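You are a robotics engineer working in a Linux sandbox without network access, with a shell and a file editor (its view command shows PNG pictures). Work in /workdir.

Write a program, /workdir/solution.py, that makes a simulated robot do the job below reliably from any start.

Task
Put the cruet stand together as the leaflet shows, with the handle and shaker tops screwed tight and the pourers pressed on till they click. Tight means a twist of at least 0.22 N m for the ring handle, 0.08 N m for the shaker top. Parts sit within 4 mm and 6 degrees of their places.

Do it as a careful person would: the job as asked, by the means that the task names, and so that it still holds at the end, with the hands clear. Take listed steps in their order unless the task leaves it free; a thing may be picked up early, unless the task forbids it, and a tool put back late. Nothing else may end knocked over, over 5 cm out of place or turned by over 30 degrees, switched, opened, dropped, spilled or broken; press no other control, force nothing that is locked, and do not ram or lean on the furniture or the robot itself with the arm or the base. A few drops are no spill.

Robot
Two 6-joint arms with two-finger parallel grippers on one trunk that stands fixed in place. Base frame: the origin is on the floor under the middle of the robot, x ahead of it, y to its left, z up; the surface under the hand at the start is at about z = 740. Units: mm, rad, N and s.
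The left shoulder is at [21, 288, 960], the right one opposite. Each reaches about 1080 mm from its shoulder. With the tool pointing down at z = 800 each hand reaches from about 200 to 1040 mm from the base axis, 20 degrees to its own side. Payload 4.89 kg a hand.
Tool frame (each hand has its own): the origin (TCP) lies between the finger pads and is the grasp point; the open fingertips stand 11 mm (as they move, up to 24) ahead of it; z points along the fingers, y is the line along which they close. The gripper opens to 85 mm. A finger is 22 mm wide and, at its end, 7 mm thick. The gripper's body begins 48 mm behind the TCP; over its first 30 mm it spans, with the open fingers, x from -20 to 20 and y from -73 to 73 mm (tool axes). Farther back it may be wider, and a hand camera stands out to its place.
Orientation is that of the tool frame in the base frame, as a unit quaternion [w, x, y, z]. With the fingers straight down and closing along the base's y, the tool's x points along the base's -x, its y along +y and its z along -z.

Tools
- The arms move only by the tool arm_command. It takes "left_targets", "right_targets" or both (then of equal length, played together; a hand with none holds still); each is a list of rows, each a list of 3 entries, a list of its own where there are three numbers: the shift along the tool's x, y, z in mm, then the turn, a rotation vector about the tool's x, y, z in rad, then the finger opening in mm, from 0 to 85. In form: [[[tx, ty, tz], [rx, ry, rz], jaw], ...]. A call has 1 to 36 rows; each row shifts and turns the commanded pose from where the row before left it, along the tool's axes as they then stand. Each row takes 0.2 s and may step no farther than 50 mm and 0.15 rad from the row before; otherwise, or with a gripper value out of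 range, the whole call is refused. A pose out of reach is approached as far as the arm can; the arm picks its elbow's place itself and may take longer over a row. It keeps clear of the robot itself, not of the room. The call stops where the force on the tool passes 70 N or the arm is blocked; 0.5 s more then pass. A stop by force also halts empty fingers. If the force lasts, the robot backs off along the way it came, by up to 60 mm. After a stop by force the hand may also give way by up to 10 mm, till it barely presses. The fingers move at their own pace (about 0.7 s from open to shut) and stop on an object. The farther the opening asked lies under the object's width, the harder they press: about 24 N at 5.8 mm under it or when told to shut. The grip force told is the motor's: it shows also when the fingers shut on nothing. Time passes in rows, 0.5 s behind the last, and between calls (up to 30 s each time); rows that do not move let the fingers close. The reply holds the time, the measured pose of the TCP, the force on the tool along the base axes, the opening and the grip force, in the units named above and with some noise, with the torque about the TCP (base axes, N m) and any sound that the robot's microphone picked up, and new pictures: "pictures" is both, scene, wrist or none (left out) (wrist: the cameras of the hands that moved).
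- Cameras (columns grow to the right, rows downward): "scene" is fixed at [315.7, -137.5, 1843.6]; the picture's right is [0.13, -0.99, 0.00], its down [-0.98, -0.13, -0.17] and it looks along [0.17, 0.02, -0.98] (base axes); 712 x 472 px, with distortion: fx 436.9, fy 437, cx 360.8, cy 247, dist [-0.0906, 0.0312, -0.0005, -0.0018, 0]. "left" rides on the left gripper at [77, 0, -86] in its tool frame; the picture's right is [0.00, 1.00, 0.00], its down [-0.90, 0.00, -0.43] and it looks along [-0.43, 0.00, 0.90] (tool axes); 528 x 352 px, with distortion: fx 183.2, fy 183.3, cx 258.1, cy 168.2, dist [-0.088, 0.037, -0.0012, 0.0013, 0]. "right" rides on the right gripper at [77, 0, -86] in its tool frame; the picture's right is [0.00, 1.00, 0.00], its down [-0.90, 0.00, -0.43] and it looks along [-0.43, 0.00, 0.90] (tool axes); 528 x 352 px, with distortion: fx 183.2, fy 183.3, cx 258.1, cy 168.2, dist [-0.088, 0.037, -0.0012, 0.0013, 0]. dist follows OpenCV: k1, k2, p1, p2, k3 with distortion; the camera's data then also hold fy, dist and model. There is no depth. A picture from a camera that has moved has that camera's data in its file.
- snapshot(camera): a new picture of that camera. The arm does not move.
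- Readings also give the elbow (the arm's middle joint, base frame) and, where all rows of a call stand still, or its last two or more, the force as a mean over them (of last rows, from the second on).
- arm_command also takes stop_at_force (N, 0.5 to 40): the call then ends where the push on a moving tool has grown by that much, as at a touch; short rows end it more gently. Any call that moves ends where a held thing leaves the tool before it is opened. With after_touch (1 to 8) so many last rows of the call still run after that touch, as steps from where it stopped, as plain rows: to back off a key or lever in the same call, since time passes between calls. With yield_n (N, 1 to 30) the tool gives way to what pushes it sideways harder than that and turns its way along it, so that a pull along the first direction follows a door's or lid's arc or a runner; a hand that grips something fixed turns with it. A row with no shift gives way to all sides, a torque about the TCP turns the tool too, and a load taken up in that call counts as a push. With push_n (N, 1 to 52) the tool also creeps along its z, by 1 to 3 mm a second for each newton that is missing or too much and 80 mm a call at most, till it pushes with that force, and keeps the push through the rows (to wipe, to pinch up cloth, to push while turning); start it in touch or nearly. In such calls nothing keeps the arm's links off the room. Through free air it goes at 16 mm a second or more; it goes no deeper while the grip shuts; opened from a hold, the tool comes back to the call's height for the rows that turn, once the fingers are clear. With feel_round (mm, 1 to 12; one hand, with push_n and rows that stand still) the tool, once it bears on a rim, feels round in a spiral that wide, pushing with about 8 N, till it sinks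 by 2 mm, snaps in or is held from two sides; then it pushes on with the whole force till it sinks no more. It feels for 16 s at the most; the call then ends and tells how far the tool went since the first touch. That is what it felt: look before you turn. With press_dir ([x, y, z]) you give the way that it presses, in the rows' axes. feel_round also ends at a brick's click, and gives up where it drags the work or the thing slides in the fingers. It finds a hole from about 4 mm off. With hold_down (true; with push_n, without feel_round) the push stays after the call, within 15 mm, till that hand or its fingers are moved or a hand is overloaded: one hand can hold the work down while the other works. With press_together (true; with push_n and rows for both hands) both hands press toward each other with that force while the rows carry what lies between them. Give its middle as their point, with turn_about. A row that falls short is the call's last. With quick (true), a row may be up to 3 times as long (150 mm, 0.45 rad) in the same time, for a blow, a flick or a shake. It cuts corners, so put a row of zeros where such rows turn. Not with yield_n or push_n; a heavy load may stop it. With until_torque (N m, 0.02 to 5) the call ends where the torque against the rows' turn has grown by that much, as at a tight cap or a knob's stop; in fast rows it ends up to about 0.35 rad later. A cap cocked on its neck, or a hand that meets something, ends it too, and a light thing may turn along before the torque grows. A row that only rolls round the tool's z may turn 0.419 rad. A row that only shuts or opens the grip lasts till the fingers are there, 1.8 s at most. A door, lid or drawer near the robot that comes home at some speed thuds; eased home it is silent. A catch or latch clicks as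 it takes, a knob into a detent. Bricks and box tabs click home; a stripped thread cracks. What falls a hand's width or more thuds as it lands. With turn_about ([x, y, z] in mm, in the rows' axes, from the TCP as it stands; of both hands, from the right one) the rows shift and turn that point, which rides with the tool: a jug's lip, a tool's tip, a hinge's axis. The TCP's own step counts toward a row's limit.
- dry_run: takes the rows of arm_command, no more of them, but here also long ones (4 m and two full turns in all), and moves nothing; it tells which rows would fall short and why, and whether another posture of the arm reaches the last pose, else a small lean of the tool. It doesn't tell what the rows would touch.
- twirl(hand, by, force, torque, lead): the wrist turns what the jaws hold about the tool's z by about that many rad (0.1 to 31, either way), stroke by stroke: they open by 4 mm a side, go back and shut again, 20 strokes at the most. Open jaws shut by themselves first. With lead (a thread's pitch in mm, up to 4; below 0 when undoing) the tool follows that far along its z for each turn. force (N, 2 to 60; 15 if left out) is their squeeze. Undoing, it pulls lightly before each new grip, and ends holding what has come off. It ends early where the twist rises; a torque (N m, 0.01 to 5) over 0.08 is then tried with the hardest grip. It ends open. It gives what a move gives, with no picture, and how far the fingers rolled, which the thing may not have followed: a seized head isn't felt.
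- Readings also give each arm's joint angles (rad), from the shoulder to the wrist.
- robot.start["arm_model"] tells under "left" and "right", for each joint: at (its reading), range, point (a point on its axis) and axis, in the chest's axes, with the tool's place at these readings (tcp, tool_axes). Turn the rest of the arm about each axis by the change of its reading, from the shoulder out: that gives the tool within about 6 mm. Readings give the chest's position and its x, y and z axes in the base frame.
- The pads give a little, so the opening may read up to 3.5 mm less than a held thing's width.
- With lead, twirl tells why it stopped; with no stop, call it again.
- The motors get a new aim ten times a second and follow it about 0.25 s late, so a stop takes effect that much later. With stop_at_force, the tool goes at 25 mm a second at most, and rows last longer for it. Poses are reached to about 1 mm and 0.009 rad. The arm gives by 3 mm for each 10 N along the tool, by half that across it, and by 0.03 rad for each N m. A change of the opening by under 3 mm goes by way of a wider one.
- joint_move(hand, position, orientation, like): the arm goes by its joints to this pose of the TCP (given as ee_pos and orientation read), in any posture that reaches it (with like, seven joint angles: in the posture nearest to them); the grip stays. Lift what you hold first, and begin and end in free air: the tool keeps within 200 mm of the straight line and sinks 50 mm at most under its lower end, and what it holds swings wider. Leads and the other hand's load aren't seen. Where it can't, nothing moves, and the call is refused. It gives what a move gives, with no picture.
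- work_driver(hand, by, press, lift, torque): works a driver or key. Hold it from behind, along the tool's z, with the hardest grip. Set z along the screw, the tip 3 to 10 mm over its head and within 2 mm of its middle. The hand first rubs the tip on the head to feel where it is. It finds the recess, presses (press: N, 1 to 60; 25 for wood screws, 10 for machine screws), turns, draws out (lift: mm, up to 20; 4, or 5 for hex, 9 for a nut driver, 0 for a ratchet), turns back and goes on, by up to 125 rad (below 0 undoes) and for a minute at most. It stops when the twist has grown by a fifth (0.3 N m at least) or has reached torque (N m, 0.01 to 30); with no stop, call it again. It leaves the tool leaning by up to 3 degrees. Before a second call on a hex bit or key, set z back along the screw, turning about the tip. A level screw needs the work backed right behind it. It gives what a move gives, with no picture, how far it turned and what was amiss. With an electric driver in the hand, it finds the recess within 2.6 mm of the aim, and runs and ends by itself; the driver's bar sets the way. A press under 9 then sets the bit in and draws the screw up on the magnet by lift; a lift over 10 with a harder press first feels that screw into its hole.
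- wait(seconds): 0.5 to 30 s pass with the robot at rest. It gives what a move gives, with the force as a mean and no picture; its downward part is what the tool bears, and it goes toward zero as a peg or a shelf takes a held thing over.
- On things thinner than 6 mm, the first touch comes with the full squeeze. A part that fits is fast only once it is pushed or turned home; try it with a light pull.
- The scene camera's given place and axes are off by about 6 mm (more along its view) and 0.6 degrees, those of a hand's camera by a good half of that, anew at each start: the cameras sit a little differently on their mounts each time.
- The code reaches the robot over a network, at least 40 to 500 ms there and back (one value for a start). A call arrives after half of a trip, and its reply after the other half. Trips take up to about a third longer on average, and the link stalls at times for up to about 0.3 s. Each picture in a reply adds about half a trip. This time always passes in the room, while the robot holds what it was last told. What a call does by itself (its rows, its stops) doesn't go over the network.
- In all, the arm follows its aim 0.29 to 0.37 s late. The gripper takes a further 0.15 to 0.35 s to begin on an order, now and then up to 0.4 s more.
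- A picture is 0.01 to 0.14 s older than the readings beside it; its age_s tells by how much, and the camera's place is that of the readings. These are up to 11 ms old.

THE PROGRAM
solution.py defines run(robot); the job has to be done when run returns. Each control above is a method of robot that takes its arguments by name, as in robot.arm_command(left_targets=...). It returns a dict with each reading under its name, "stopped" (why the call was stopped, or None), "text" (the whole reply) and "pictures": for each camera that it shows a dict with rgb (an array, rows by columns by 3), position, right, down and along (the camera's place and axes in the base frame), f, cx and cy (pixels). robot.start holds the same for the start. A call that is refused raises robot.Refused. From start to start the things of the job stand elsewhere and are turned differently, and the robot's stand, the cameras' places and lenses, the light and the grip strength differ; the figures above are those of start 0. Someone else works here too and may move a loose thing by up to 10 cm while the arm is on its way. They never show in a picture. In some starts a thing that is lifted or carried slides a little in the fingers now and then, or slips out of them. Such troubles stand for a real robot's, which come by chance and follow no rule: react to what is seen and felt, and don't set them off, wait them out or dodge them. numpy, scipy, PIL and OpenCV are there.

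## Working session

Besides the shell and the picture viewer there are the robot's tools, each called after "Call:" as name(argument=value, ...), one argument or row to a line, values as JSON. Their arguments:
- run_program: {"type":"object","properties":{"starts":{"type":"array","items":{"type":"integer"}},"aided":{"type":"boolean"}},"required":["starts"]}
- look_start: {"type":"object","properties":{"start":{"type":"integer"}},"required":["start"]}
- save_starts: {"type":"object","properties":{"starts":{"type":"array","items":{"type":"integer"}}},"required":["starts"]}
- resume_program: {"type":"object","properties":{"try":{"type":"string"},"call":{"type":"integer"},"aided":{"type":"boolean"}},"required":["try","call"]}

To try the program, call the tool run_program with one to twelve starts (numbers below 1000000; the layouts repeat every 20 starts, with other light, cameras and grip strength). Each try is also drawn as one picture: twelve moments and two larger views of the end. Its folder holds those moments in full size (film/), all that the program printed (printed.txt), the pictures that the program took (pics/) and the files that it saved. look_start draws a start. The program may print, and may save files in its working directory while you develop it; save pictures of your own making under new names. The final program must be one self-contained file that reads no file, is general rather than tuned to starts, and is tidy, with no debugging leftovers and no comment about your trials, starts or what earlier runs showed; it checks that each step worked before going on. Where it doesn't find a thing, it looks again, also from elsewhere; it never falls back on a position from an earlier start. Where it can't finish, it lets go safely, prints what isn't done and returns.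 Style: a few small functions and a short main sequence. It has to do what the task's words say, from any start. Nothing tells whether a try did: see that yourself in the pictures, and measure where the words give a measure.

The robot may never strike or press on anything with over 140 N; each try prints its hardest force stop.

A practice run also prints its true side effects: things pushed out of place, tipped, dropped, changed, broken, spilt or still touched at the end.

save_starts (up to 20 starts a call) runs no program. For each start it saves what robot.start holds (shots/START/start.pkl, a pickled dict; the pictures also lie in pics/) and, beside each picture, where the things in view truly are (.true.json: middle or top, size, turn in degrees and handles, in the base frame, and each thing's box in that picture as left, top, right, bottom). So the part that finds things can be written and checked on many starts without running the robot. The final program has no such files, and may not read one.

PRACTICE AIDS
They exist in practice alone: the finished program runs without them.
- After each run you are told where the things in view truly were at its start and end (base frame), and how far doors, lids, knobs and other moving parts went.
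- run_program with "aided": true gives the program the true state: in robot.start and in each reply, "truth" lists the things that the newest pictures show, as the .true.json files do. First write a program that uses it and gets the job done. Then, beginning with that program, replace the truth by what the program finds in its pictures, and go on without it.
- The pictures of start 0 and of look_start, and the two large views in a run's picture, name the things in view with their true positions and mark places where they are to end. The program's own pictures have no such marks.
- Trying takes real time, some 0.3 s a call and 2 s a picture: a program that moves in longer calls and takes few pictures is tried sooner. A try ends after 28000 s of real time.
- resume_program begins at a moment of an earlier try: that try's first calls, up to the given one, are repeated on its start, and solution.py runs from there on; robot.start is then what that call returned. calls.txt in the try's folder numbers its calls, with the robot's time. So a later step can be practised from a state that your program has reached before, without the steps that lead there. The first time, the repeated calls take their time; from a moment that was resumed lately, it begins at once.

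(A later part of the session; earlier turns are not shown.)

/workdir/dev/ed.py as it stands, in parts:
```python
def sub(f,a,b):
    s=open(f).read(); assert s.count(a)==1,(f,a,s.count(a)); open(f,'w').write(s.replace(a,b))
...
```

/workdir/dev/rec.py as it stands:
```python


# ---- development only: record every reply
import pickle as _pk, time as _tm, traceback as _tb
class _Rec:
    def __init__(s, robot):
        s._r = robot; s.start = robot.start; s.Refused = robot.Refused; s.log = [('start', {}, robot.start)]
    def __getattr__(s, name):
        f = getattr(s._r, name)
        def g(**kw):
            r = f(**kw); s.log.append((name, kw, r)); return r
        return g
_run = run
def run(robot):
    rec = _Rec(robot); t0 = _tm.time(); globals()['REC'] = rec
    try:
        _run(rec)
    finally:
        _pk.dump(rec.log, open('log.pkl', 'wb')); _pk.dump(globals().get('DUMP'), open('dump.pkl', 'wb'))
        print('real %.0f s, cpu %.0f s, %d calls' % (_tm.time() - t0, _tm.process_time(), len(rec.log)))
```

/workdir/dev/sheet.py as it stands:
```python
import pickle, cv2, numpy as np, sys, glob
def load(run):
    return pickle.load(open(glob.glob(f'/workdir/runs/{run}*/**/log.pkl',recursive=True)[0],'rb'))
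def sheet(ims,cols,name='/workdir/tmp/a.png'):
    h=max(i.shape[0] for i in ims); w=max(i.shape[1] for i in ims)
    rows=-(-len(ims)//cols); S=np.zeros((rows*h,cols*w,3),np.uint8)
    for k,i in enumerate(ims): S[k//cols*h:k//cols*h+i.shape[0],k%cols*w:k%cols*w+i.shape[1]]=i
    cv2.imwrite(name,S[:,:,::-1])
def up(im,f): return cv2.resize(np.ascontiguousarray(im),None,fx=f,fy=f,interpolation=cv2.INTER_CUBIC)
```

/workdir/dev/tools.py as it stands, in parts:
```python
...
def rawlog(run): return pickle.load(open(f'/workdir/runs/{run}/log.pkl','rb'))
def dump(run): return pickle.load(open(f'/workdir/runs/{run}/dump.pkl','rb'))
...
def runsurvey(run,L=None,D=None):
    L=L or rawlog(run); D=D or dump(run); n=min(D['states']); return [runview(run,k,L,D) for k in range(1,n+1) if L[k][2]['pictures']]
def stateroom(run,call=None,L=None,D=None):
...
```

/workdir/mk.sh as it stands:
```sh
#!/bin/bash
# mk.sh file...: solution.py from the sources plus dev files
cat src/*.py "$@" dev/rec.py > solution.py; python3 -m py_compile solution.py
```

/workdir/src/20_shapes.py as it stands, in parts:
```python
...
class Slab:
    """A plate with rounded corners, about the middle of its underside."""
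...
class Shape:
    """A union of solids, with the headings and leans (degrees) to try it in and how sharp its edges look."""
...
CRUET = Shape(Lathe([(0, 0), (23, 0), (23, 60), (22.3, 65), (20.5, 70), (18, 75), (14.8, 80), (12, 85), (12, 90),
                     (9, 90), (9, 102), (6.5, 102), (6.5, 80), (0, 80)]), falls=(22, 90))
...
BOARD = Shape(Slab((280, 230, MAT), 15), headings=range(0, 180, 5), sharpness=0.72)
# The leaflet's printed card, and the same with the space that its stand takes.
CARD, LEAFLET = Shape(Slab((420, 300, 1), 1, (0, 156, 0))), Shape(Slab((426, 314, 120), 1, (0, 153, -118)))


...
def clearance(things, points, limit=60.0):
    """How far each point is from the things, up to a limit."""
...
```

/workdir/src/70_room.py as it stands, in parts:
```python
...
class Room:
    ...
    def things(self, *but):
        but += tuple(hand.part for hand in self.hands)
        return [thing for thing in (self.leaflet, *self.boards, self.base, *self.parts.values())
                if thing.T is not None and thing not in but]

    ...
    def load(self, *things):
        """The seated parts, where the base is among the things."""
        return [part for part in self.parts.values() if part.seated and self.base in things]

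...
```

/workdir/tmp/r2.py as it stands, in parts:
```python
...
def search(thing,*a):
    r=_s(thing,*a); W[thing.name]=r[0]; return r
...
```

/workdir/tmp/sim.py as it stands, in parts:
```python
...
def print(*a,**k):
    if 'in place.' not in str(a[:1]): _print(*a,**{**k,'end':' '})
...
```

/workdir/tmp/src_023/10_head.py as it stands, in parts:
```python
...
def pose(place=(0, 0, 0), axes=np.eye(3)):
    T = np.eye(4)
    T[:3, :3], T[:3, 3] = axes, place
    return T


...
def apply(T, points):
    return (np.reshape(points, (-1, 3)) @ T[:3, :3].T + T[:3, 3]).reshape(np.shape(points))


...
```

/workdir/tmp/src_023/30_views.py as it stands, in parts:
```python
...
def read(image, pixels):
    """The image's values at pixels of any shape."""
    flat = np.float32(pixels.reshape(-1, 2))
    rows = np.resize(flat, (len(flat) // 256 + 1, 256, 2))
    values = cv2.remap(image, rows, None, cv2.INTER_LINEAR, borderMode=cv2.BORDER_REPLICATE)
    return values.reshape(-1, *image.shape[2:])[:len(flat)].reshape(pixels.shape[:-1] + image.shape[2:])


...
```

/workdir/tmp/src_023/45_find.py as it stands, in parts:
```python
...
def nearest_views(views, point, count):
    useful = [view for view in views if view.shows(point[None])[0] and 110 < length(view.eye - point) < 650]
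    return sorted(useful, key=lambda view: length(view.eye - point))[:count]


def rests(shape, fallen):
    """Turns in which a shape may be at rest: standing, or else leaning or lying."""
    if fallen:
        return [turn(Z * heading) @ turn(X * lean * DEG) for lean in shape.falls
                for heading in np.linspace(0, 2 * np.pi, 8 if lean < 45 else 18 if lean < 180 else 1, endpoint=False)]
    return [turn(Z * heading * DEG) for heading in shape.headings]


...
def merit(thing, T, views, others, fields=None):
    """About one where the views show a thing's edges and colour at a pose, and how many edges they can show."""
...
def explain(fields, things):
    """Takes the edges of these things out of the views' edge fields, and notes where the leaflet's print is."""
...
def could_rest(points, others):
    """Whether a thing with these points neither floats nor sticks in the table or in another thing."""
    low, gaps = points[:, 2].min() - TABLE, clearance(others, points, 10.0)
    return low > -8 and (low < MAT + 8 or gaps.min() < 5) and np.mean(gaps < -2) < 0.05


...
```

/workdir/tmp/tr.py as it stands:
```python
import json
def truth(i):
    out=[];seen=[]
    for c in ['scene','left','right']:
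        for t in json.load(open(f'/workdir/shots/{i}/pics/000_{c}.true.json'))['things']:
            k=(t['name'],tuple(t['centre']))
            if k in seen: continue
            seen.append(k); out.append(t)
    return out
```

```bash
cd /workdir && cat > tmp/p1.py <<'EOF'
exec(open('/workdir/dev/tools.py').read())
run='022_start17'; L=rawlog(run); D=dump(run); V=runsurvey(run,L,D)[:18]; room=stateroom(run,None,L,D); room.leaflet.T=pickle.load(open(f'tmp/T_{run}.pkl','rb'))[-1]
p=room.parts['red cruet']; c=np.array([883,-242,763.])
near=nearest_views(V,c,5); others=room.things(p)
cands=[fit(CRUET,pose(c,a)@pose(-CRUET.middle),near,others) for a in rests(CRUET,True)[8:]]
T0=max(cands,key=lambda T:merit(p,T,near,others)[0]); print('merit',merit(p,T0,near,others),apply(T0,CRUET.middle),T0[:3,2])
p.T=None
_f=fit
def fit(shape,T,*a):
    R=_f(shape,T,*a); print('   fit',apply(T,shape.middle).round(),T[:3,2],'->',apply(R,shape.middle).round(),R[:3,2],merit(p,R,*a[:2])[0]); return R
for tag,known in (('all',room.things()),('big',[room.leaflet,room.base,*room.boards,room.parts['gallery'],room.parts['green cruet']])):
  fields={v:v.field for v in V}; explain(fields,known)
  area=np.clip(room.area,room.area[0]+18,room.area[1]-18)
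  solid=[o for o in known if o.shape is not BOARD]
  print(search(p,V,known,fields,area)[0], could_rest(apply(T0,p.shape.points),solid), clearance([room.leaflet],apply(T0,p.shape.points)).min())
EOF
python3 tmp/p1.py | cut -c1-150
```

```text
merit (np.float64(1.0303791761398315), 374) [ 884.19 -241.88  761.4 ] [0.93 0.36 0.01]
   fit [ 858. -257.  791.] [0. 0. 1.] -> [ 864. -256.  783.] [ 0.01 -0.26  0.96] 0.38487449288368225
   fit [876. 228. 800.] [0. 0. 1.] -> [886. 225. 791.] [-0.1   0.06  0.99] 0.06878914355650677
   fit [ 750. -410.  800.] [0. 0. 1.] -> [ 753. -421.  795.] [-0.08  0.22  0.97] 0.17619470699767467
   fit [ 608. -427.  800.] [0. 0. 1.] -> [ 605. -434.  793.] [-0.16 -0.02  0.99] 0.0691993421420993
   fit [990. 450. 800.] [0. 0. 1.] -> [991. 451. 798.] [-0.06 -0.04  1.  ] -0.017278191877867947
   fit [ 865. -242.  796.] [0.26 0.26 0.93] -> [ 870. -243.  784.] [0.27 0.38 0.89] 0.24977088883091547
   fit [ 880. -253.  772.] [0.98 0.17 0.  ] -> [ 884. -242.  762.] [0.93 0.36 0.02] 0.9634491205215454
   fit [ 880. -238.  763.] [0.87 0.5  0.  ] -> [ 884. -242.  762.] [0.93 0.37 0.01] 1.0284651517868042
   fit [1045.  371.  763.] [-0.34  0.94  0.  ] -> [1052.  367.  756.] [-0.45  0.87  0.19] 0.1403510238749865
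   fit [1045.  371.  763.] [ 0. -1.  0.] -> [1051.  365.  752.] [ 0.11 -0.95 -0.3 ] 0.0889633720665721
0.06725213778747088 False -5.38606561618235
   fit [ 850. -254.  800.] [0. 0. 1.] -> [ 856. -247.  789.] [-0.14 -0.04  0.99] 0.1917065528401992
   fit [496. -80. 791.] [0. 0. 1.] -> [497. -79. 788.] [-0.01  0.01  1.  ] 0.1731313756472408
   fit [ 626. -244.  800.] [0. 0. 1.] -> [ 627. -246.  809.] [ 0.03 -0.05  1.  ] 0.10169684543243812
   fit [696. 163. 791.] [0. 0. 1.] -> [695. 161. 793.] [-0.08 -0.02  1.  ] 0.06276388993667012
   fit [406. -70. 800.] [0. 0. 1.] -> [405. -73. 805.] [0.09 0.08 0.99] 0.08589583724491452
   fit [ 864. -244.  796.] [0.26 0.26 0.93] -> [ 870. -243.  784.] [0.26 0.39 0.88] 0.26149499290095435
   fit [ 856. -240.  796.] [0.   0.37 0.93] -> [ 857. -234.  790.] [0.07 0.5  0.87] 0.26608449755833186
   fit [ 880. -252.  772.] [0.98 0.17 0.  ] -> [ 884. -242.  762.] [0.93 0.36 0.02] 0.9526579976081848
   fit [783. -34. 805.] [-0.26 -0.26  0.93] -> [783. -30. 799.] [-0.24 -0.27  0.93] 0.17442834045711433
   fit [791. -38. 796.] [-0.37  0.    0.93] -> [793. -37. 793.] [-0.36  0.11  0.93] 0.12815513741379933
0.18946918635035156 False -5.38606561618235
```

```bash
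cd /workdir && cat > tmp/ed1.py <<'EOF'
exec(open('dev/ed.py').read())
f='src/20_shapes.py'
sub(f,'''CARD, LEAFLET = Shape(Slab((420, 300, 1), 1, (0, 156, 0))), Shape(Slab((426, 314, 120), 1, (0, 153, -118)))
''','''CARD = Shape(Slab((420, 300, 1), 1, (0, 156, 0)))
LEAFLET = Shape(Slab((425, 314, 7), 1, (0, 153, -5)), Slab((396, 314, 120), 1, (0, 153, -120)))
''')
EOF
python3 tmp/ed1.py; tmp/par.sh tmp/r2.py 022_start17 022_start12; tmp/par.sh tmp/sim.py 022_start17 022_start12
```

```text
leaflet shift 5 022_start17 101 s ['ring handle 0.70']
leaflet shift 1 022_start12 74 s ['gallery lean 4.7/5 dz -0.5']
== 022_start17 Laying the red cruet on a free spot.  red cruet(90) r t135; Standing the red cruet on a free spot.  red cruet(90) l t45;    unreachable [437.51  94.31 820.07]    unreachable [437.51  94.31 820.07] | 469 calls 126 pics 870 s; cpu 101
== 022_start12 | 430 calls 114 pics 765 s; cpu 96
```

```bash
cd /workdir && ./mk.sh dev/dbg.py && rm -rf tmp/src_023 && cp -r src tmp/src_023
```

```text
(no output)
```

Call:
run_program(
  starts=[1,3,6,8,9,10,11,13,14,16,17,19],
  aided=true,
)

```text
start 1: the program ran to its end; ended at 1747 s after 600 calls; force stops 0; side effects: none; picture: runs/023_start1/film.png
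truly, at the start (base frame, mm): marble cruet base middle [657.0, 113.0, 816.0], turned 167.0 degrees; ring gallery middle [576.0, 485.0, 754.0], turned 84.0 degrees; wooden stem middle [733.0, 298.0, 791.0], turned -87.0 degrees; cork coaster middle [560.0, 278.0, 753.0], turned -85.0 degrees; green oil cruet middle [393.0, -184.0, 791.0], turned 108.0 degrees; red vinegar cruet middle [626.0, -24.0, 800.0], turned -116.0 degrees; white salt shaker middle [669.0, -108.0, 784.0], turned 44.0 degrees; black pepper shaker middle [367.0, -55.0, 775.0], turned 124.0 degrees; yellow mustard pot middle [585.0, -133.0, 776.0], turned -71.0 degrees; blue pot liner middle [447.0, 132.0, 772.0], turned 101.0 degrees; yellow pot lid middle [704.0, -271.0, 759.0], turned 39.0 degrees; ring handle middle [504.0, 190.0, 768.0], turned 167.0 degrees; green pourer middle [862.0, -184.0, 760.0], turned 16.0 degrees; red pourer middle [722.0, -118.0, 769.0], turned -161.0 degrees; shaker top middle [451.0, 63.0, 747.0], turned 64.0 degrees; shaker top middle [480.0, -327.0, 747.0], turned 99.0 degrees
truly, at the end (base frame, mm): marble cruet base middle [657.0, 113.0, 816.0], turned 167.0 degrees; ring gallery middle [658.0, 115.0, 793.0], turned 167.0 degrees; wooden stem middle [652.0, 88.0, 840.0], turned -100.0 degrees; cork coaster middle [703.0, 78.0, 764.0], turned -82.0 degrees; green oil cruet middle [701.0, 77.0, 820.0], turned 169.0 degrees; cork coaster middle [601.0, 101.0, 764.0], turned 62.0 degrees; red vinegar cruet middle [600.0, 101.0, 820.0], turned -129.0 degrees; white salt shaker middle [727.0, 124.0, 795.0], turned 117.0 degrees; black pepper shaker middle [599.0, 154.0, 795.0], turned -124.0 degrees; yellow mustard pot middle [664.0, 141.0, 787.0], turned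 -113.0 degrees; blue pot liner middle [664.0, 142.0, 797.0], turned 163.0 degrees; yellow pot lid middle [664.0, 141.0, 835.0], turned -179.0 degrees; ring handle middle [652.0, 89.0, 911.0], turned -72.0 degrees; green pourer middle [701.0, 77.0, 881.0], turned -27.0 degrees; red pourer middle [600.0, 100.0, 881.0], turned -158.0 degrees; shaker top middle [727.0, 124.0, 830.0], turned -16.0 degrees
[260] Standing the lid on a free spot.
[283] The lid is not where it was seen; looking for it.
[600] real 2166 s, cpu 330 s, 601 calls

start 3: the program crashed; ended at 1886 s after 604 calls; force stops 1, the hardest at 70 N; side effects: none; picture: runs/023_start3/film.png
truly, at the start (base frame, mm): marble cruet base middle [426.0, 184.0, 816.0], turned 165.0 degrees; ring gallery middle [562.0, 600.0, 752.0], turned -52.0 degrees; wooden stem middle [694.0, 390.0, 791.0], turned -88.0 degrees; cork coaster middle [577.0, 347.0, 752.0], turned -109.0 degrees; green oil cruet middle [687.0, 211.0, 791.0], turned -66.0 degrees; cork coaster middle [440.0, 388.0, 750.0], turned 82.0 degrees; red vinegar cruet middle [642.0, -162.0, 800.0], turned -90.0 degrees; white salt shaker middle [546.0, -162.0, 784.0], turned 101.0 degrees; black pepper shaker middle [589.0, -248.0, 775.0], turned -90.0 degrees; yellow mustard pot middle [739.0, -38.0, 776.0], turned -97.0 degrees; blue pot liner middle [672.0, 291.0, 772.0], turned -151.0 degrees; yellow pot lid middle [663.0, -65.0, 763.0], turned 58.0 degrees; ring handle middle [740.0, 285.0, 768.0], turned 155.0 degrees; green pourer middle [888.0, -41.0, 760.0], turned 11.0 degrees; red pourer middle [672.0, 85.0, 760.0], turned -116.0 degrees; shaker top middle [403.0, -58.0, 747.0], turned -137.0 degrees
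truly, at the end (base frame, mm): marble cruet base middle [426.0, 183.0, 816.0], turned 165.0 degrees; ring gallery middle [426.0, 185.0, 793.0], turned 165.0 degrees; wooden stem middle [419.0, 160.0, 840.0], turned -120.0 degrees; cork coaster middle [470.0, 145.0, 764.0], turned -62.0 degrees; green oil cruet middle [469.0, 146.0, 820.0], turned -141.0 degrees; cork coaster middle [369.0, 173.0, 764.0], turned -64.0 degrees; red vinegar cruet middle [370.0, 173.0, 820.0], turned -150.0 degrees; white salt shaker middle [495.0, 193.0, 795.0], turned 54.0 degrees; black pepper shaker middle [368.0, 226.0, 795.0], turned -36.0 degrees; yellow mustard pot middle [434.0, 212.0, 787.0], turned -157.0 degrees; yellow pot lid middle [434.0, 211.0, 835.0], turned 163.0 degrees; ring handle middle [420.0, 160.0, 911.0], turned -71.0 degrees; green pourer middle [888.0, -41.0, 760.0], turned 11.0 degrees; red pourer middle [672.0, 85.0, 760.0], turned -116.0 degrees; shaker top middle [495.0, 193.0, 830.0], turned 6.0 degrees; shaker top middle [368.0, 226.0, 830.0], turned 120.0 degrees
[41] Standing the left coaster on a free spot.
[90] Standing the right coaster on a free spot.
[101] Trouble: the right hand was stopped: stopped in row 1 (right hand): the force on the tool passed its limit at 70 N (the readings are from after the stop); the commanded pose is now the measured one.
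[375] The pepper shaker is not seen in its place; looking for it.
[604] real 2337 s, cpu 362 s, 605 calls
Traceback (most recent call last):
  File "solution.py", line 1799, in assemble
    (fasten if part.seated else bring)(room, part)
    ~~~~~~~~~~~~~~~~~~~~~~~~~~~~~~~~~~^^^^^^^^^^^^
  File "solution.py", line 1864, in new
    if before: before(*a, **k)
               ~~~~~~^^^^^^^^^
  File "solution.py", line 1873, in _snap
    if _tm.time() - _T0 > 2300: raise Trouble('dev time cap')
                                ^^^^^^^^^^^^^^^^^^^^^^^^^^^^^
<run_path>.Trouble: dev time cap

During handling of the above exception, another exception occurred:

Traceback (most recent call last):
  File "solution.py", line 1920, in run
    _run(rec)
    ~~~~^^^^^
  File "solution.py", line 1814, in run
    assemble(room)
    ~~~~~~~~^^^^^^
  File "solution.py", line 1801, in assemble
    print(f"Trouble: {trouble}.")
    ~~~~~^^^^^^^^^^^^^^^^^^^^^^^^
  File "solution.py", line 1832, in print
    if 'dev time cap' in str(a[0]): raise SystemError('dev time cap')
                                    ^^^^^^^^^^^^^^^^^^^^^^^^^^^^^^^^^
SystemError: dev time cap

start 6: the program ran to its end; ended at 1681 s after 587 calls; force stops 0; side effects: none; picture: runs/023_start6/film.png
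truly, at the start (base frame, mm): marble cruet base middle [738.0, 90.0, 816.0], turned -178.0 degrees; ring gallery middle [751.0, 386.0, 754.0], turned -88.0 degrees; wooden stem middle [824.0, 211.0, 791.0], turned -93.0 degrees; cork coaster middle [550.0, 24.0, 744.0], turned 176.0 degrees; green oil cruet middle [963.0, -218.0, 791.0], turned 146.0 degrees; cork coaster middle [557.0, 125.0, 744.0], turned 163.0 degrees; red vinegar cruet middle [453.0, -213.0, 791.0], turned -165.0 degrees; white salt shaker middle [727.0, -137.0, 784.0], turned 54.0 degrees; black pepper shaker middle [667.0, -277.0, 784.0], turned -102.0 degrees; yellow mustard pot middle [801.0, -162.0, 776.0], turned -23.0 degrees; blue pot liner middle [459.0, -47.0, 772.0], turned -76.0 degrees; yellow pot lid middle [681.0, -31.0, 754.0], turned 106.0 degrees; ring handle middle [462.0, 148.0, 768.0], turned 121.0 degrees; green pourer middle [742.0, -34.0, 760.0], turned -113.0 degrees; red pourer middle [642.0, -172.0, 769.0], turned 77.0 degrees; shaker top middle [476.0, -303.0, 747.0], turned -149.0 degrees
truly, at the end (base frame, mm): marble cruet base middle [739.0, 90.0, 816.0], turned -178.0 degrees; ring gallery middle [739.0, 92.0, 793.0], turned -178.0 degrees; wooden stem middle [739.0, 66.0, 840.0], turned -104.0 degrees; cork coaster middle [792.0, 68.0, 764.0], turned 179.0 degrees; green oil cruet middle [792.0, 67.0, 820.0], turned -125.0 degrees; cork coaster middle [688.0, 64.0, 764.0], turned 135.0 degrees; red vinegar cruet middle [688.0, 63.0, 820.0], turned 137.0 degrees; white salt shaker middle [804.0, 119.0, 795.0], turned -139.0 degrees; black pepper shaker middle [671.0, 113.0, 795.0], turned -102.0 degrees; yellow mustard pot middle [737.0, 120.0, 787.0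], turned -67.0 degrees; yellow pot lid middle [738.0, 119.0, 835.0], turned 78.0 degrees; ring handle middle [739.0, 65.0, 911.0], turned -79.0 degrees; green pourer middle [792.0, 67.0, 881.0], turned -156.0 degrees; red pourer middle [688.0, 63.0, 881.0], turned 79.0 degrees; shaker top middle [671.0, 113.0, 830.0], turned 121.0 degrees; shaker top middle [804.0, 119.0, 830.0], turned 129.0 degrees
[148] The ring handle has slid in the fingers.
[587] real 2234 s, cpu 356 s, 588 calls

start 8: the program ran to its end; ended at 1635 s after 560 calls; force stops 0; side effects: none; picture: runs/023_start8/film.png
truly, at the start (base frame, mm): marble cruet base middle [638.0, 9.0, 816.0], turned -90.0 degrees; ring gallery middle [652.0, 365.0, 754.0], turned -76.0 degrees; wooden stem middle [772.0, 194.0, 791.0], turned -84.0 degrees; cork coaster middle [468.0, 24.0, 744.0], turned 70.0 degrees; green oil cruet middle [600.0, -256.0, 800.0], turned 156.0 degrees; cork coaster middle [629.0, 211.0, 753.0], turned -178.0 degrees; red vinegar cruet middle [802.0, -346.0, 800.0], turned -123.0 degrees; white salt shaker middle [461.0, -98.0, 775.0], turned 27.0 degrees; black pepper shaker middle [726.0, -182.0, 784.0], turned -137.0 degrees; yellow mustard pot middle [753.0, -13.0, 767.0], turned 103.0 degrees; blue pot liner middle [701.0, -315.0, 781.0], turned -94.0 degrees; yellow pot lid middle [398.0, -291.0, 754.0], turned -9.0 degrees; ring handle middle [799.0, -110.0, 768.0], turned 168.0 degrees; green pourer middle [541.0, 24.0, 760.0], turned 62.0 degrees; red pourer middle [792.0, -424.0, 760.0], turned 86.0 degrees; shaker top middle [515.0, -353.0, 752.0], turned 175.0 degrees
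truly, at the end (base frame, mm): marble cruet base middle [638.0, 9.0, 816.0], turned -90.0 degrees; ring gallery middle [636.0, 9.0, 793.0], turned -90.0 degrees; wooden stem middle [662.0, 9.0, 840.0], turned -69.0 degrees; cork coaster middle [662.0, -42.0, 764.0], turned 41.0 degrees; green oil cruet middle [662.0, 62.0, 820.0], turned 96.0 degrees; cork coaster middle [662.0, 62.0, 764.0], turned 138.0 degrees; red vinegar cruet middle [662.0, -43.0, 820.0], turned -78.0 degrees; white salt shaker middle [613.0, 74.0, 795.0], turned 119.0 degrees; black pepper shaker middle [611.0, -56.0, 795.0], turned -97.0 degrees; yellow mustard pot middle [608.0, 9.0, 787.0], turned 58.0 degrees; blue pot liner middle [608.0, 9.0, 797.0], turned -65.0 degrees; yellow pot lid middle [608.0, 10.0, 835.0], turned 96.0 degrees; ring handle middle [663.0, 9.0, 911.0], turned -27.0 degrees; green pourer middle [662.0, 62.0, 881.0], turned 2.0 degrees; red pourer middle [662.0, -43.0, 881.0], turned 176.0 degrees; shaker top middle [611.0, -56.0, 830.0], turned 117.0 degrees
[386] Standing the pepper top on a free spot.
[560] real 2154 s, cpu 320 s, 561 calls

start 9: the program crashed; ended at 1801 s after 583 calls; force stops 0; side effects: none; picture: runs/023_start9/film.png
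truly, at the start (base frame, mm): marble cruet base middle [504.0, -5.0, 816.0], turned -86.0 degrees; ring gallery middle [534.0, 401.0, 754.0], turned 35.0 degrees; wooden stem middle [723.0, 223.0, 791.0], turned -88.0 degrees; cork coaster middle [381.0, 190.0, 744.0], turned -30.0 degrees; green oil cruet middle [705.0, -140.0, 800.0], turned 103.0 degrees; cork coaster middle [689.0, -24.0, 744.0], turned 37.0 degrees; red vinegar cruet middle [827.0, -277.0, 764.0], turned 88.0 degrees; white salt shaker middle [708.0, -406.0, 775.0], turned 8.0 degrees; black pepper shaker middle [438.0, -221.0, 775.0], turned 59.0 degrees; yellow mustard pot middle [633.0, -239.0, 776.0], turned 101.0 degrees; blue pot liner middle [426.0, -159.0, 756.0], turned -91.0 degrees; yellow pot lid middle [393.0, -325.0, 754.0], turned 174.0 degrees; ring handle middle [679.0, 106.0, 768.0], turned -55.0 degrees; green pourer middle [527.0, -248.0, 769.0], turned -157.0 degrees; red pourer middle [578.0, -331.0, 769.0], turned -33.0 degrees; shaker top middle [554.0, -424.0, 747.0], turned 113.0 degrees
truly, at the end (base frame, mm): marble cruet base middle [570.0, -12.0, 816.0], turned -87.0 degrees; ring gallery middle [568.0, -12.0, 793.0], turned -87.0 degrees; wooden stem middle [595.0, -11.0, 840.0], turned -115.0 degrees; cork coaster middle [591.0, 42.0, 764.0], turned -42.0 degrees; green oil cruet middle [593.0, 42.0, 820.0], turned -14.0 degrees; cork coaster middle [597.0, -63.0, 764.0], turned 25.0 degrees; red vinegar cruet middle [598.0, -61.0, 820.0], turned 126.0 degrees; white salt shaker middle [541.0, 52.0, 795.0], turned 149.0 degrees; black pepper shaker middle [548.0, -78.0, 795.0], turned 127.0 degrees; yellow mustard pot middle [540.0, -12.0, 787.0],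 turned 149.0 degrees; blue pot liner middle [540.0, -12.0, 797.0], turned 0.0 degrees; yellow pot lid middle [540.0, -12.0, 835.0], turned -46.0 degrees; ring handle middle [595.0, -10.0, 911.0], turned 100.0 degrees; green pourer middle [593.0, 42.0, 881.0], turned -64.0 degrees; red pourer middle [578.0, -331.0, 769.0], turned -33.0 degrees; shaker top middle [541.0, 52.0, 830.0], turned 19.0 degrees
[241] Standing the liner on a free spot.
[249] Standing the liner on a free spot.
[432] Standing the red cruet on a free spot.
[583] real 2311 s, cpu 343 s, 584 calls
Traceback (most recent call last):
  File "solution.py", line 1799, in assemble
    (fasten if part.seated else bring)(room, part)
    ~~~~~~~~~~~~~~~~~~~~~~~~~~~~~~~~~~^^^^^^^^^^^^
  File "solution.py", line 1864, in new
    if before: before(*a, **k)
               ~~~~~~^^^^^^^^^
  File "solution.py", line 1873, in _snap
    if _tm.time() - _T0 > 2300: raise Trouble('dev time cap')
                                ^^^^^^^^^^^^^^^^^^^^^^^^^^^^^
<run_path>.Trouble: dev time cap

During handling of the above exception, another exception occurred:

Traceback (most recent call last):
  File "solution.py", line 1920, in run
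    _run(rec)
    ~~~~^^^^^
  File "solution.py", line 1814, in run
    assemble(room)
    ~~~~~~~~^^^^^^
  File "solution.py", line 1801, in assemble
    print(f"Trouble: {trouble}.")
    ~~~~~^^^^^^^^^^^^^^^^^^^^^^^^
  File "solution.py", line 1832, in print
    if 'dev time cap' in str(a[0]): raise SystemError('dev time cap')
                                    ^^^^^^^^^^^^^^^^^^^^^^^^^^^^^^^^^
SystemError: dev time cap

start 10: the program crashed; ended at 1980 s after 661 calls; force stops 0; side effects: none; picture: runs/023_start10/film.png
truly, at the start (base frame, mm): marble cruet base middle [736.0, 150.0, 816.0], turned -90.0 degrees; ring gallery middle [784.0, 448.0, 754.0], turned -21.0 degrees; wooden stem middle [865.0, 340.0, 791.0], turned -87.0 degrees; cork coaster middle [853.0, 282.0, 749.0], turned 61.0 degrees; green oil cruet middle [555.0, -46.0, 791.0], turned -97.0 degrees; cork coaster middle [610.0, 393.0, 751.0], turned 115.0 degrees; red vinegar cruet middle [885.0, -11.0, 800.0], turned -166.0 degrees; white salt shaker middle [541.0, -176.0, 775.0], turned -65.0 degrees; black pepper shaker middle [755.0, -72.0, 784.0], turned -178.0 degrees; yellow mustard pot middle [929.0, -126.0, 771.0], turned 177.0 degrees; blue pot liner middle [642.0, -311.0, 772.0], turned -146.0 degrees; yellow pot lid middle [864.0, 77.0, 754.0], turned 36.0 degrees; ring handle middle [851.0, 170.0, 768.0], turned 118.0 degrees; green pourer middle [572.0, 181.0, 760.0], turned -150.0 degrees; red pourer middle [635.0, 212.0, 760.0], turned 179.0 degrees; shaker top middle [626.0, -247.0, 747.0], turned 77.0 degrees
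truly, at the end (base frame, mm): marble cruet base middle [736.0, 150.0, 816.0], turned -90.0 degrees; ring gallery middle [735.0, 150.0, 793.0], turned -90.0 degrees; wooden stem middle [760.0, 150.0, 840.0], turned -89.0 degrees; cork coaster middle [760.0, 99.0, 764.0], turned 92.0 degrees; green oil cruet middle [761.0, 203.0, 820.0], turned -97.0 degrees; cork coaster middle [761.0, 202.0, 764.0], turned 70.0 degrees; red vinegar cruet middle [761.0, 98.0, 820.0], turned -144.0 degrees; white salt shaker middle [711.0, 216.0, 795.0], turned 106.0 degrees; black pepper shaker middle [710.0, 85.0, 795.0], turned 75.0 degrees; yellow mustard pot middle [707.0, 149.0, 787.0], turned -106.0 degrees; yellow pot lid middle [707.0, 150.0, 835.0], turned 82.0 degrees; ring handle middle [761.0, 150.0, 911.0], turned -67.0 degrees; green pourer middle [572.0, 181.0, 760.0], turned -150.0 degrees; red pourer middle [635.0, 212.0, 760.0], turned 179.0 degrees; shaker top middle [711.0, 216.0, 830.0], turned 56.0 degrees; shaker top middle [710.0, 85.0, 830.0], turned -130.0 degrees
[41] Standing the left coaster on a free spot.
[88] Standing the right coaster on a free spot.
[147] The gallery has slid in the fingers.
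[171] The stem has slid in the fingers.
[255] Standing the pot on a free spot.
[284] Trouble: the left hand was stopped: stopped in row 3 (left hand): the held thing left the tool; the commanded pose is now the measured one.
[491] Standing the pepper top on a free spot.
[597] The green cruet has slid in the fingers.
[617] Trouble: the left hand was stopped: stopped in row 7 (left hand): the held thing left the tool; the commanded pose is now the measured one.
[661] real 2335 s, cpu 354 s, 662 calls
Traceback (most recent call last):
  File "solution.py", line 1799, in assemble
    (fasten if part.seated else bring)(room, part)
    ~~~~~~~~~~~~~~~~~~~~~~~~~~~~~~~~~~^^^^^^^^^^^^
  File "solution.py", line 1864, in new
    if before: before(*a, **k)
               ~~~~~~^^^^^^^^^
  File "solution.py", line 1873, in _snap
    if _tm.time() - _T0 > 2300: raise Trouble('dev time cap')
                                ^^^^^^^^^^^^^^^^^^^^^^^^^^^^^
<run_path>.Trouble: dev time cap

During handling of the above exception, another exception occurred:

Traceback (most recent call last):
  File "solution.py", line 1920, in run
    _run(rec)
    ~~~~^^^^^
  File "solution.py", line 1814, in run
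    assemble(room)
    ~~~~~~~~^^^^^^
  File "solution.py", line 1801, in assemble
    print(f"Trouble: {trouble}.")
    ~~~~~^^^^^^^^^^^^^^^^^^^^^^^^
  File "solution.py", line 1832, in print
    if 'dev time cap' in str(a[0]): raise SystemError('dev time cap')
                                    ^^^^^^^^^^^^^^^^^^^^^^^^^^^^^^^^^
SystemError: dev time cap

start 11: the program ran to its end; ended at 1672 s after 578 calls; force stops 0; side effects: none; picture: runs/023_start11/film.png
truly, at the start (base frame, mm): marble cruet base middle [596.0, 143.0, 816.0], turned -93.0 degrees; ring gallery middle [560.0, 515.0, 754.0], turned 25.0 degrees; wooden stem middle [729.0, 324.0, 791.0], turned -88.0 degrees; cork coaster middle [585.0, 304.0, 753.0], turned -103.0 degrees; green oil cruet middle [811.0, -217.0, 791.0], turned 59.0 degrees; cork coaster middle [733.0, 214.0, 744.0], turned -39.0 degrees; red vinegar cruet middle [440.0, -264.0, 791.0], turned -41.0 degrees; white salt shaker middle [710.0, -105.0, 784.0], turned 75.0 degrees; black pepper shaker middle [419.0, -128.0, 775.0], turned 123.0 degrees; yellow mustard pot middle [642.0, -5.0, 776.0], turned -166.0 degrees; blue pot liner middle [624.0, -75.0, 781.0], turned -138.0 degrees; yellow pot lid middle [673.0, -266.0, 754.0], turned -85.0 degrees; ring handle middle [434.0, 239.0, 768.0], turned 37.0 degrees; green pourer middle [401.0, -22.0, 760.0], turned 142.0 degrees; red pourer middle [509.0, -29.0, 769.0], turned -96.0 degrees; shaker top middle [705.0, -182.0, 756.0], turned -28.0 degrees
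truly, at the end (base frame, mm): marble cruet base middle [596.0, 143.0, 816.0], turned -93.0 degrees; ring gallery middle [595.0, 142.0, 793.0], turned -93.0 degrees; wooden stem middle [620.0, 141.0, 840.0], turned -106.0 degrees; cork coaster middle [623.0, 193.0, 764.0], turned -107.0 degrees; green oil cruet middle [624.0, 193.0, 820.0], turned 56.0 degrees; cork coaster middle [617.0, 90.0, 764.0], turned -102.0 degrees; red vinegar cruet middle [617.0, 89.0, 820.0], turned 46.0 degrees; white salt shaker middle [574.0, 209.0, 795.0], turned -170.0 degrees; black pepper shaker middle [566.0, 78.0, 795.0], turned 138.0 degrees; yellow mustard pot middle [567.0, 144.0, 787.0], turned -154.0 degrees; blue pot liner middle [566.0, 144.0, 797.0], turned -126.0 degrees; yellow pot lid middle [566.0, 144.0, 835.0], turned -59.0 degrees; ring handle middle [620.0, 141.0, 911.0], turned 115.0 degrees; green pourer middle [624.0, 193.0, 881.0], turned -101.0 degrees; red pourer middle [617.0, 89.0, 881.0], turned -159.0 degrees; shaker top middle [566.0, 78.0, 830.0], turned -82.0 degrees
[158] The ring handle has slid in the fingers.
[517] The red cruet has slid in the fingers.
[578] real 2219 s, cpu 340 s, 579 calls

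start 13: the program ran to its end; ended at 1626 s after 498 calls; force stops 0; side effects: none; picture: runs/023_start13/film.png
truly, at the start (base frame, mm): marble cruet base middle [732.0, 121.0, 816.0], turned -9.0 degrees; ring gallery middle [682.0, 513.0, 754.0], turned 30.0 degrees; wooden stem middle [787.0, 349.0, 791.0], turned -74.0 degrees; cork coaster middle [687.0, 347.0, 753.0], turned 158.0 degrees; green oil cruet middle [670.0, -352.0, 791.0], turned 57.0 degrees; cork coaster middle [507.0, 142.0, 744.0], turned -16.0 degrees; red vinegar cruet middle [678.0, -10.0, 791.0], turned -149.0 degrees; white salt shaker middle [532.0, -294.0, 775.0], turned 116.0 degrees; black pepper shaker middle [873.0, -280.0, 775.0], turned -172.0 degrees; yellow mustard pot middle [804.0, -39.0, 776.0], turned 14.0 degrees; blue pot liner middle [462.0, -65.0, 772.0], turned 39.0 degrees; yellow pot lid middle [938.0, -162.0, 754.0], turned -133.0 degrees; ring handle middle [579.0, 67.0, 768.0], turned -13.0 degrees; green pourer middle [521.0, 3.0, 760.0], turned 36.0 degrees; red pourer middle [720.0, -86.0, 769.0], turned -15.0 degrees; shaker top middle [512.0, -226.0, 747.0], turned -15.0 degrees
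truly, at the end (base frame, mm): marble cruet base middle [732.0, 121.0, 816.0], turned -9.0 degrees; ring gallery middle [731.0, 120.0, 793.0], turned -9.0 degrees; wooden stem middle [736.0, 146.0, 840.0], turned -113.0 degrees; cork coaster middle [684.0, 153.0, 764.0], turned -166.0 degrees; green oil cruet middle [670.0, -352.0, 791.0], turned 57.0 degrees; cork coaster middle [787.0, 138.0, 764.0], turned -44.0 degrees; red vinegar cruet middle [678.0, -10.0, 791.0], turned -149.0 degrees; white salt shaker middle [663.0, 105.0, 795.0], turned 92.0 degrees; black pepper shaker middle [1066.0, -112.0, 759.0], turned -146.0 degrees; yellow mustard pot middle [727.0, 93.0, 787.0], turned 95.0 degrees; blue pot liner middle [727.0, 93.0, 797.0], turned -49.0 degrees; yellow pot lid middle [728.0, 92.0, 835.0], turned -131.0 degrees; ring handle middle [736.0, 145.0, 911.0], turned 117.0 degrees; green pourer middle [521.0, 3.0, 760.0], turned 36.0 degrees; red pourer middle [720.0, -86.0, 769.0], turned -15.0 degrees; shaker top middle [512.0, -226.0, 747.0], turned -15.0 degrees
[76] The right coaster is not where it was seen; looking for it.
[263] The liner has slid in the fingers.
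[341] Trouble: the right hand was stopped: stopped in row 5 (right hand): the held thing left the tool; the commanded pose is now the measured one.
[364] Trouble: the right hand was stopped: stopped in row 3 (right hand): the held thing left the tool; the commanded pose is now the measured one.
[377] Trouble: no hand can get at the pepper shaker.
[416] Trouble: no hand can get at the pepper shaker.
[455] Trouble: no hand can get at the pepper shaker.
[494] Trouble: no hand can get at the pepper shaker.
[494] Giving up: no hand can get at the pepper shaker. Not done: pepper shaker, salt top, pepper top, green cruet, red cruet, green pourer, red pourer
[498] real 2229 s, cpu 457 s, 499 calls

start 14: the program ran to its end; ended at 584 s after 193 calls; force stops 0; side effects: none; picture: runs/023_start14/film.png
truly, at the start (base frame, mm): marble cruet base middle [647.0, 191.0, 816.0], turned -92.0 degrees; ring gallery middle [588.0, 521.0, 754.0], turned 148.0 degrees; wooden stem middle [737.0, 377.0, 791.0], turned -88.0 degrees; cork coaster middle [481.0, 276.0, 744.0], turned -39.0 degrees; green oil cruet middle [450.0, -31.0, 791.0], turned 72.0 degrees; cork coaster middle [788.0, 468.0, 750.0], turned 131.0 degrees; red vinegar cruet middle [713.0, -236.0, 791.0], turned 139.0 degrees; white salt shaker middle [620.0, -114.0, 784.0], turned -23.0 degrees; black pepper shaker middle [762.0, 231.0, 775.0], turned 120.0 degrees; yellow mustard pot middle [781.0, -82.0, 776.0], turned 23.0 degrees; blue pot liner middle [926.0, -86.0, 772.0], turned 101.0 degrees; yellow pot lid middle [438.0, 64.0, 754.0], turned -174.0 degrees; ring handle middle [757.0, 320.0, 768.0], turned 39.0 degrees; green pourer middle [703.0, -194.0, 750.0], turned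 -149.0 degrees; red pourer middle [548.0, 151.0, 760.0], turned -163.0 degrees; shaker top middle [754.0, 123.0, 747.0], turned -2.0 degrees
truly, at the end (base frame, mm): marble cruet base middle [647.0, 191.0, 816.0], turned -92.0 degrees; ring gallery middle [645.0, 191.0, 793.0], turned -92.0 degrees; wooden stem middle [671.0, 190.0, 840.0], turned -106.0 degrees; cork coaster middle [673.0, 242.0, 764.0], turned -86.0 degrees; green oil cruet middle [450.0, -31.0, 791.0], turned 72.0 degrees; cork coaster middle [669.0, 137.0, 764.0], turned 54.0 degrees; red vinegar cruet middle [713.0, -236.0, 791.0], turned 139.0 degrees; white salt shaker middle [620.0, -114.0, 784.0], turned -23.0 degrees; black pepper shaker middle [762.0, 231.0, 775.0], turned 120.0 degrees; yellow mustard pot middle [781.0, -82.0, 776.0], turned 23.0 degrees; blue pot liner middle [926.0, -86.0, 772.0], turned 101.0 degrees; yellow pot lid middle [438.0, 64.0, 754.0], turned -174.0 degrees; ring handle middle [757.0, 320.0, 768.0], turned 39.0 degrees; green pourer middle [703.0, -194.0, 750.0], turned -149.0 degrees; red pourer middle [548.0, 151.0, 760.0], turned -163.0 degrees; shaker top middle [754.0, 123.0, 747.0], turned -2.0 degrees
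[66] Standing the right coaster on a free spot.
[150] Trouble: no hand can get at the ring handle.
[163] Trouble: no hand can get at the ring handle.
[176] Trouble: no hand can get at the ring handle.
[189] Trouble: no hand can get at the ring handle.
[189] Giving up: no hand can get at the ring handle. Not done: ring handle, pot, liner, lid, salt shaker, pepper shaker, salt top, pepper top, green cruet, red cruet, green pourer, red pourer
[193] real 1108 s, cpu 206 s, 194 calls

start 16: the program ran to its end; ended at 1788 s after 591 calls; force stops 0; side effects: none; picture: runs/023_start16/film.png
truly, at the start (base frame, mm): marble cruet base middle [617.0, 146.0, 816.0], turned -91.0 degrees; ring gallery middle [558.0, 572.0, 752.0], turned -134.0 degrees; wooden stem middle [732.0, 399.0, 791.0], turned -75.0 degrees; cork coaster middle [484.0, 164.0, 744.0], turned 133.0 degrees; green oil cruet middle [680.0, -116.0, 800.0], turned -130.0 degrees; cork coaster middle [558.0, 365.0, 753.0], turned 149.0 degrees; red vinegar cruet middle [764.0, -2.0, 800.0], turned 29.0 degrees; white salt shaker middle [430.0, -44.0, 775.0], turned -175.0 degrees; black pepper shaker middle [486.0, -101.0, 775.0], turned -73.0 degrees; yellow mustard pot middle [732.0, 98.0, 767.0], turned 43.0 degrees; blue pot liner middle [762.0, 210.0, 772.0], turned -86.0 degrees; yellow pot lid middle [557.0, -106.0, 763.0], turned 81.0 degrees; ring handle middle [479.0, 253.0, 768.0], turned 119.0 degrees; green pourer middle [976.0, -103.0, 760.0], turned -100.0 degrees; red pourer middle [490.0, 65.0, 760.0], turned -171.0 degrees; shaker top middle [865.0, -286.0, 747.0], turned 105.0 degrees
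truly, at the end (base frame, mm): marble cruet base middle [617.0, 146.0, 816.0], turned -91.0 degrees; ring gallery middle [616.0, 146.0, 793.0], turned -91.0 degrees; wooden stem middle [641.0, 145.0, 840.0], turned -106.0 degrees; cork coaster middle [642.0, 93.0, 764.0], turned 117.0 degrees; green oil cruet middle [642.0, 198.0, 820.0], turned -145.0 degrees; cork coaster middle [642.0, 198.0, 764.0], turned 89.0 degrees; red vinegar cruet middle [641.0, 94.0, 820.0], turned 148.0 degrees; white salt shaker middle [592.0, 211.0, 795.0], turned -14.0 degrees; black pepper shaker middle [591.0, 80.0, 795.0], turned -116.0 degrees; yellow mustard pot middle [587.0, 145.0, 787.0], turned 72.0 degrees; blue pot liner middle [587.0, 145.0, 797.0], turned -106.0 degrees; yellow pot lid middle [587.0, 146.0, 835.0], turned 156.0 degrees; ring handle middle [642.0, 146.0, 911.0], turned -65.0 degrees; green pourer middle [642.0, 198.0, 881.0], turned -161.0 degrees; red pourer middle [641.0, 94.0, 881.0], turned 129.0 degrees; shaker top middle [592.0, 211.0, 830.0], turned -19.0 degrees
[104] The gallery has slid in the fingers.
[150] The ring handle has slid in the fingers.
[220] The pot has slid in the fingers.
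[308] The pepper shaker is not seen in its place; looking for it.
[421] Standing the pepper top on a free spot.
[591] real 2346 s, cpu 387 s, 592 calls

start 17: the program crashed; ended at 1769 s after 561 calls; force stops 0; side effects: none; picture: runs/023_start17/film.png
truly, at the start (base frame, mm): marble cruet base middle [643.0, -2.0, 816.0], turned -101.0 degrees; ring gallery middle [775.0, 317.0, 754.0], turned 175.0 degrees; wooden stem middle [766.0, 170.0, 791.0], turned -90.0 degrees; cork coaster middle [697.0, 165.0, 753.0], turned -123.0 degrees; green oil cruet middle [756.0, -430.0, 791.0], turned 7.0 degrees; cork coaster middle [781.0, 56.0, 744.0], turned 25.0 degrees; red vinegar cruet middle [883.0, -242.0, 763.0], turned 111.0 degrees; white salt shaker middle [594.0, -470.0, 775.0], turned -81.0 degrees; black pepper shaker middle [508.0, -78.0, 775.0], turned -72.0 degrees; yellow mustard pot middle [890.0, -286.0, 767.0], turned 162.0 degrees; blue pot liner middle [789.0, -18.0, 772.0], turned 32.0 degrees; yellow pot lid middle [625.0, -244.0, 763.0], turned -20.0 degrees; ring handle middle [569.0, 261.0, 777.0], turned 92.0 degrees; green pourer middle [408.0, -68.0, 760.0], turned -153.0 degrees; red pourer middle [473.0, -382.0, 760.0], turned -38.0 degrees; shaker top middle [791.0, -78.0, 747.0], turned -77.0 degrees
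truly, at the end (base frame, mm): marble cruet base middle [644.0, -2.0, 816.0], turned -101.0 degrees; ring gallery middle [642.0, -2.0, 793.0], turned -101.0 degrees; wooden stem middle [668.0, -6.0, 840.0], turned -101.0 degrees; cork coaster middle [678.0, 44.0, 764.0], turned -179.0 degrees; green oil cruet middle [756.0, -430.0, 791.0], turned 7.0 degrees; cork coaster middle [658.0, -58.0, 764.0], turned -2.0 degrees; red vinegar cruet middle [882.0, -240.0, 763.0], turned -69.0 degrees; white salt shaker middle [632.0, 67.0, 795.0], turned 87.0 degrees; black pepper shaker middle [605.0, -63.0, 795.0], turned -56.0 degrees; yellow mustard pot middle [614.0, 4.0, 787.0], turned -120.0 degrees; blue pot liner middle [613.0, 4.0, 797.0], turned 15.0 degrees; yellow pot lid middle [614.0, 4.0, 835.0], turned 14.0 degrees; ring handle middle [668.0, -7.0, 911.0], turned -79.0 degrees; green pourer middle [408.0, -68.0, 760.0], turned -153.0 degrees; red pourer middle [473.0, -382.0, 760.0], turned -38.0 degrees; shaker top middle [632.0, 67.0, 830.0], turned 179.0 degrees
[234] The liner is not where it was seen; looking for it.
[254] Trouble: the left hand was stopped: stopped in row 1 (left hand): the held thing left the tool; the commanded pose is now the measured one.
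[275] Trouble: the left hand was stopped: stopped in row 8 (left hand): the held thing left the tool; the commanded pose is now the measured one.
[288] Laying the liner on a free spot.
[308] Standing the liner on a free spot.
[324] The liner has slid in the fingers.
[340] The liner has slid in the fingers.
[506] The pepper top has slid in the fingers.
[561] real 2314 s, cpu 381 s, 562 calls
Traceback (most recent call last):
  File "solution.py", line 1799, in assemble
    (fasten if part.seated else bring)(room, part)
    ~~~~~~~~~~~~~~~~~~~~~~~~~~~~~~~~~~^^^^^^^^^^^^
  File "solution.py", line 1864, in new
    if before: before(*a, **k)
               ~~~~~~^^^^^^^^^
  File "solution.py", line 1873, in _snap
    if _tm.time() - _T0 > 2300: raise Trouble('dev time cap')
                                ^^^^^^^^^^^^^^^^^^^^^^^^^^^^^
<run_path>.Trouble: dev time cap

During handling of the above exception, another exception occurred:

Traceback (most recent call last):
  File "solution.py", line 1920, in run
    _run(rec)
    ~~~~^^^^^
  File "solution.py", line 1814, in run
    assemble(room)
    ~~~~~~~~^^^^^^
  File "solution.py", line 1801, in assemble
    print(f"Trouble: {trouble}.")
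    ~~~~~^^^^^^^^^^^^^^^^^^^^^^^^
  File "solution.py", line 1832, in print
    if 'dev time cap' in str(a[0]): raise SystemError('dev time cap')
                                    ^^^^^^^^^^^^^^^^^^^^^^^^^^^^^^^^^
SystemError: dev time cap

start 19: the program ran to its end; ended at 1956 s after 588 calls; force stops 0; side effects: none; picture: runs/023_start19/film.png
truly, at the start (base frame, mm): marble cruet base middle [649.0, 147.0, 816.0], turned -30.0 degrees; ring gallery middle [680.0, 529.0, 754.0], turned 133.0 degrees; wooden stem middle [732.0, 349.0, 791.0], turned -88.0 degrees; cork coaster middle [430.0, 241.0, 744.0], turned -47.0 degrees; green oil cruet middle [363.0, -102.0, 791.0], turned -174.0 degrees; cork coaster middle [551.0, 368.0, 753.0], turned -3.0 degrees; red vinegar cruet middle [525.0, -189.0, 800.0], turned 15.0 degrees; white salt shaker middle [628.0, -282.0, 775.0], turned 83.0 degrees; black pepper shaker middle [713.0, -282.0, 775.0], turned -55.0 degrees; yellow mustard pot middle [814.0, -231.0, 767.0], turned -135.0 degrees; blue pot liner middle [657.0, -49.0, 781.0], turned 16.0 degrees; yellow pot lid middle [483.0, -127.0, 763.0], turned 180.0 degrees; ring handle middle [348.0, 227.0, 768.0], turned 168.0 degrees; green pourer middle [847.0, -103.0, 760.0], turned 172.0 degrees; red pourer middle [417.0, 136.0, 760.0], turned 101.0 degrees; shaker top middle [437.0, -229.0, 747.0], turned -76.0 degrees
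truly, at the end (base frame, mm): marble cruet base middle [649.0, 148.0, 816.0], turned -29.0 degrees; ring gallery middle [649.0, 146.0, 793.0], turned -29.0 degrees; wooden stem middle [660.0, 169.0, 840.0], turned -102.0 degrees; cork coaster middle [707.0, 144.0, 764.0], turned -16.0 degrees; green oil cruet middle [616.0, 194.0, 820.0], turned -105.0 degrees; cork coaster middle [615.0, 194.0, 764.0], turned -2.0 degrees; red vinegar cruet middle [707.0, 144.0, 820.0], turned 166.0 degrees; white salt shaker middle [579.0, 158.0, 795.0], turned -2.0 degrees; black pepper shaker middle [695.0, 92.0, 795.0], turned 78.0 degrees; yellow mustard pot middle [635.0, 122.0, 787.0], turned -103.0 degrees; blue pot liner middle [636.0, 123.0, 797.0], turned 32.0 degrees; yellow pot lid middle [635.0, 122.0, 835.0], turned -95.0 degrees; ring handle middle [661.0, 169.0, 911.0], turned -110.0 degrees; green pourer middle [616.0, 194.0, 881.0], turned 158.0 degrees; red pourer middle [707.0, 144.0, 881.0], turned 102.0 degrees; shaker top middle [579.0, 158.0, 830.0], turned -138.0 degrees
[588] real 2280 s, cpu 318 s, 589 calls
```

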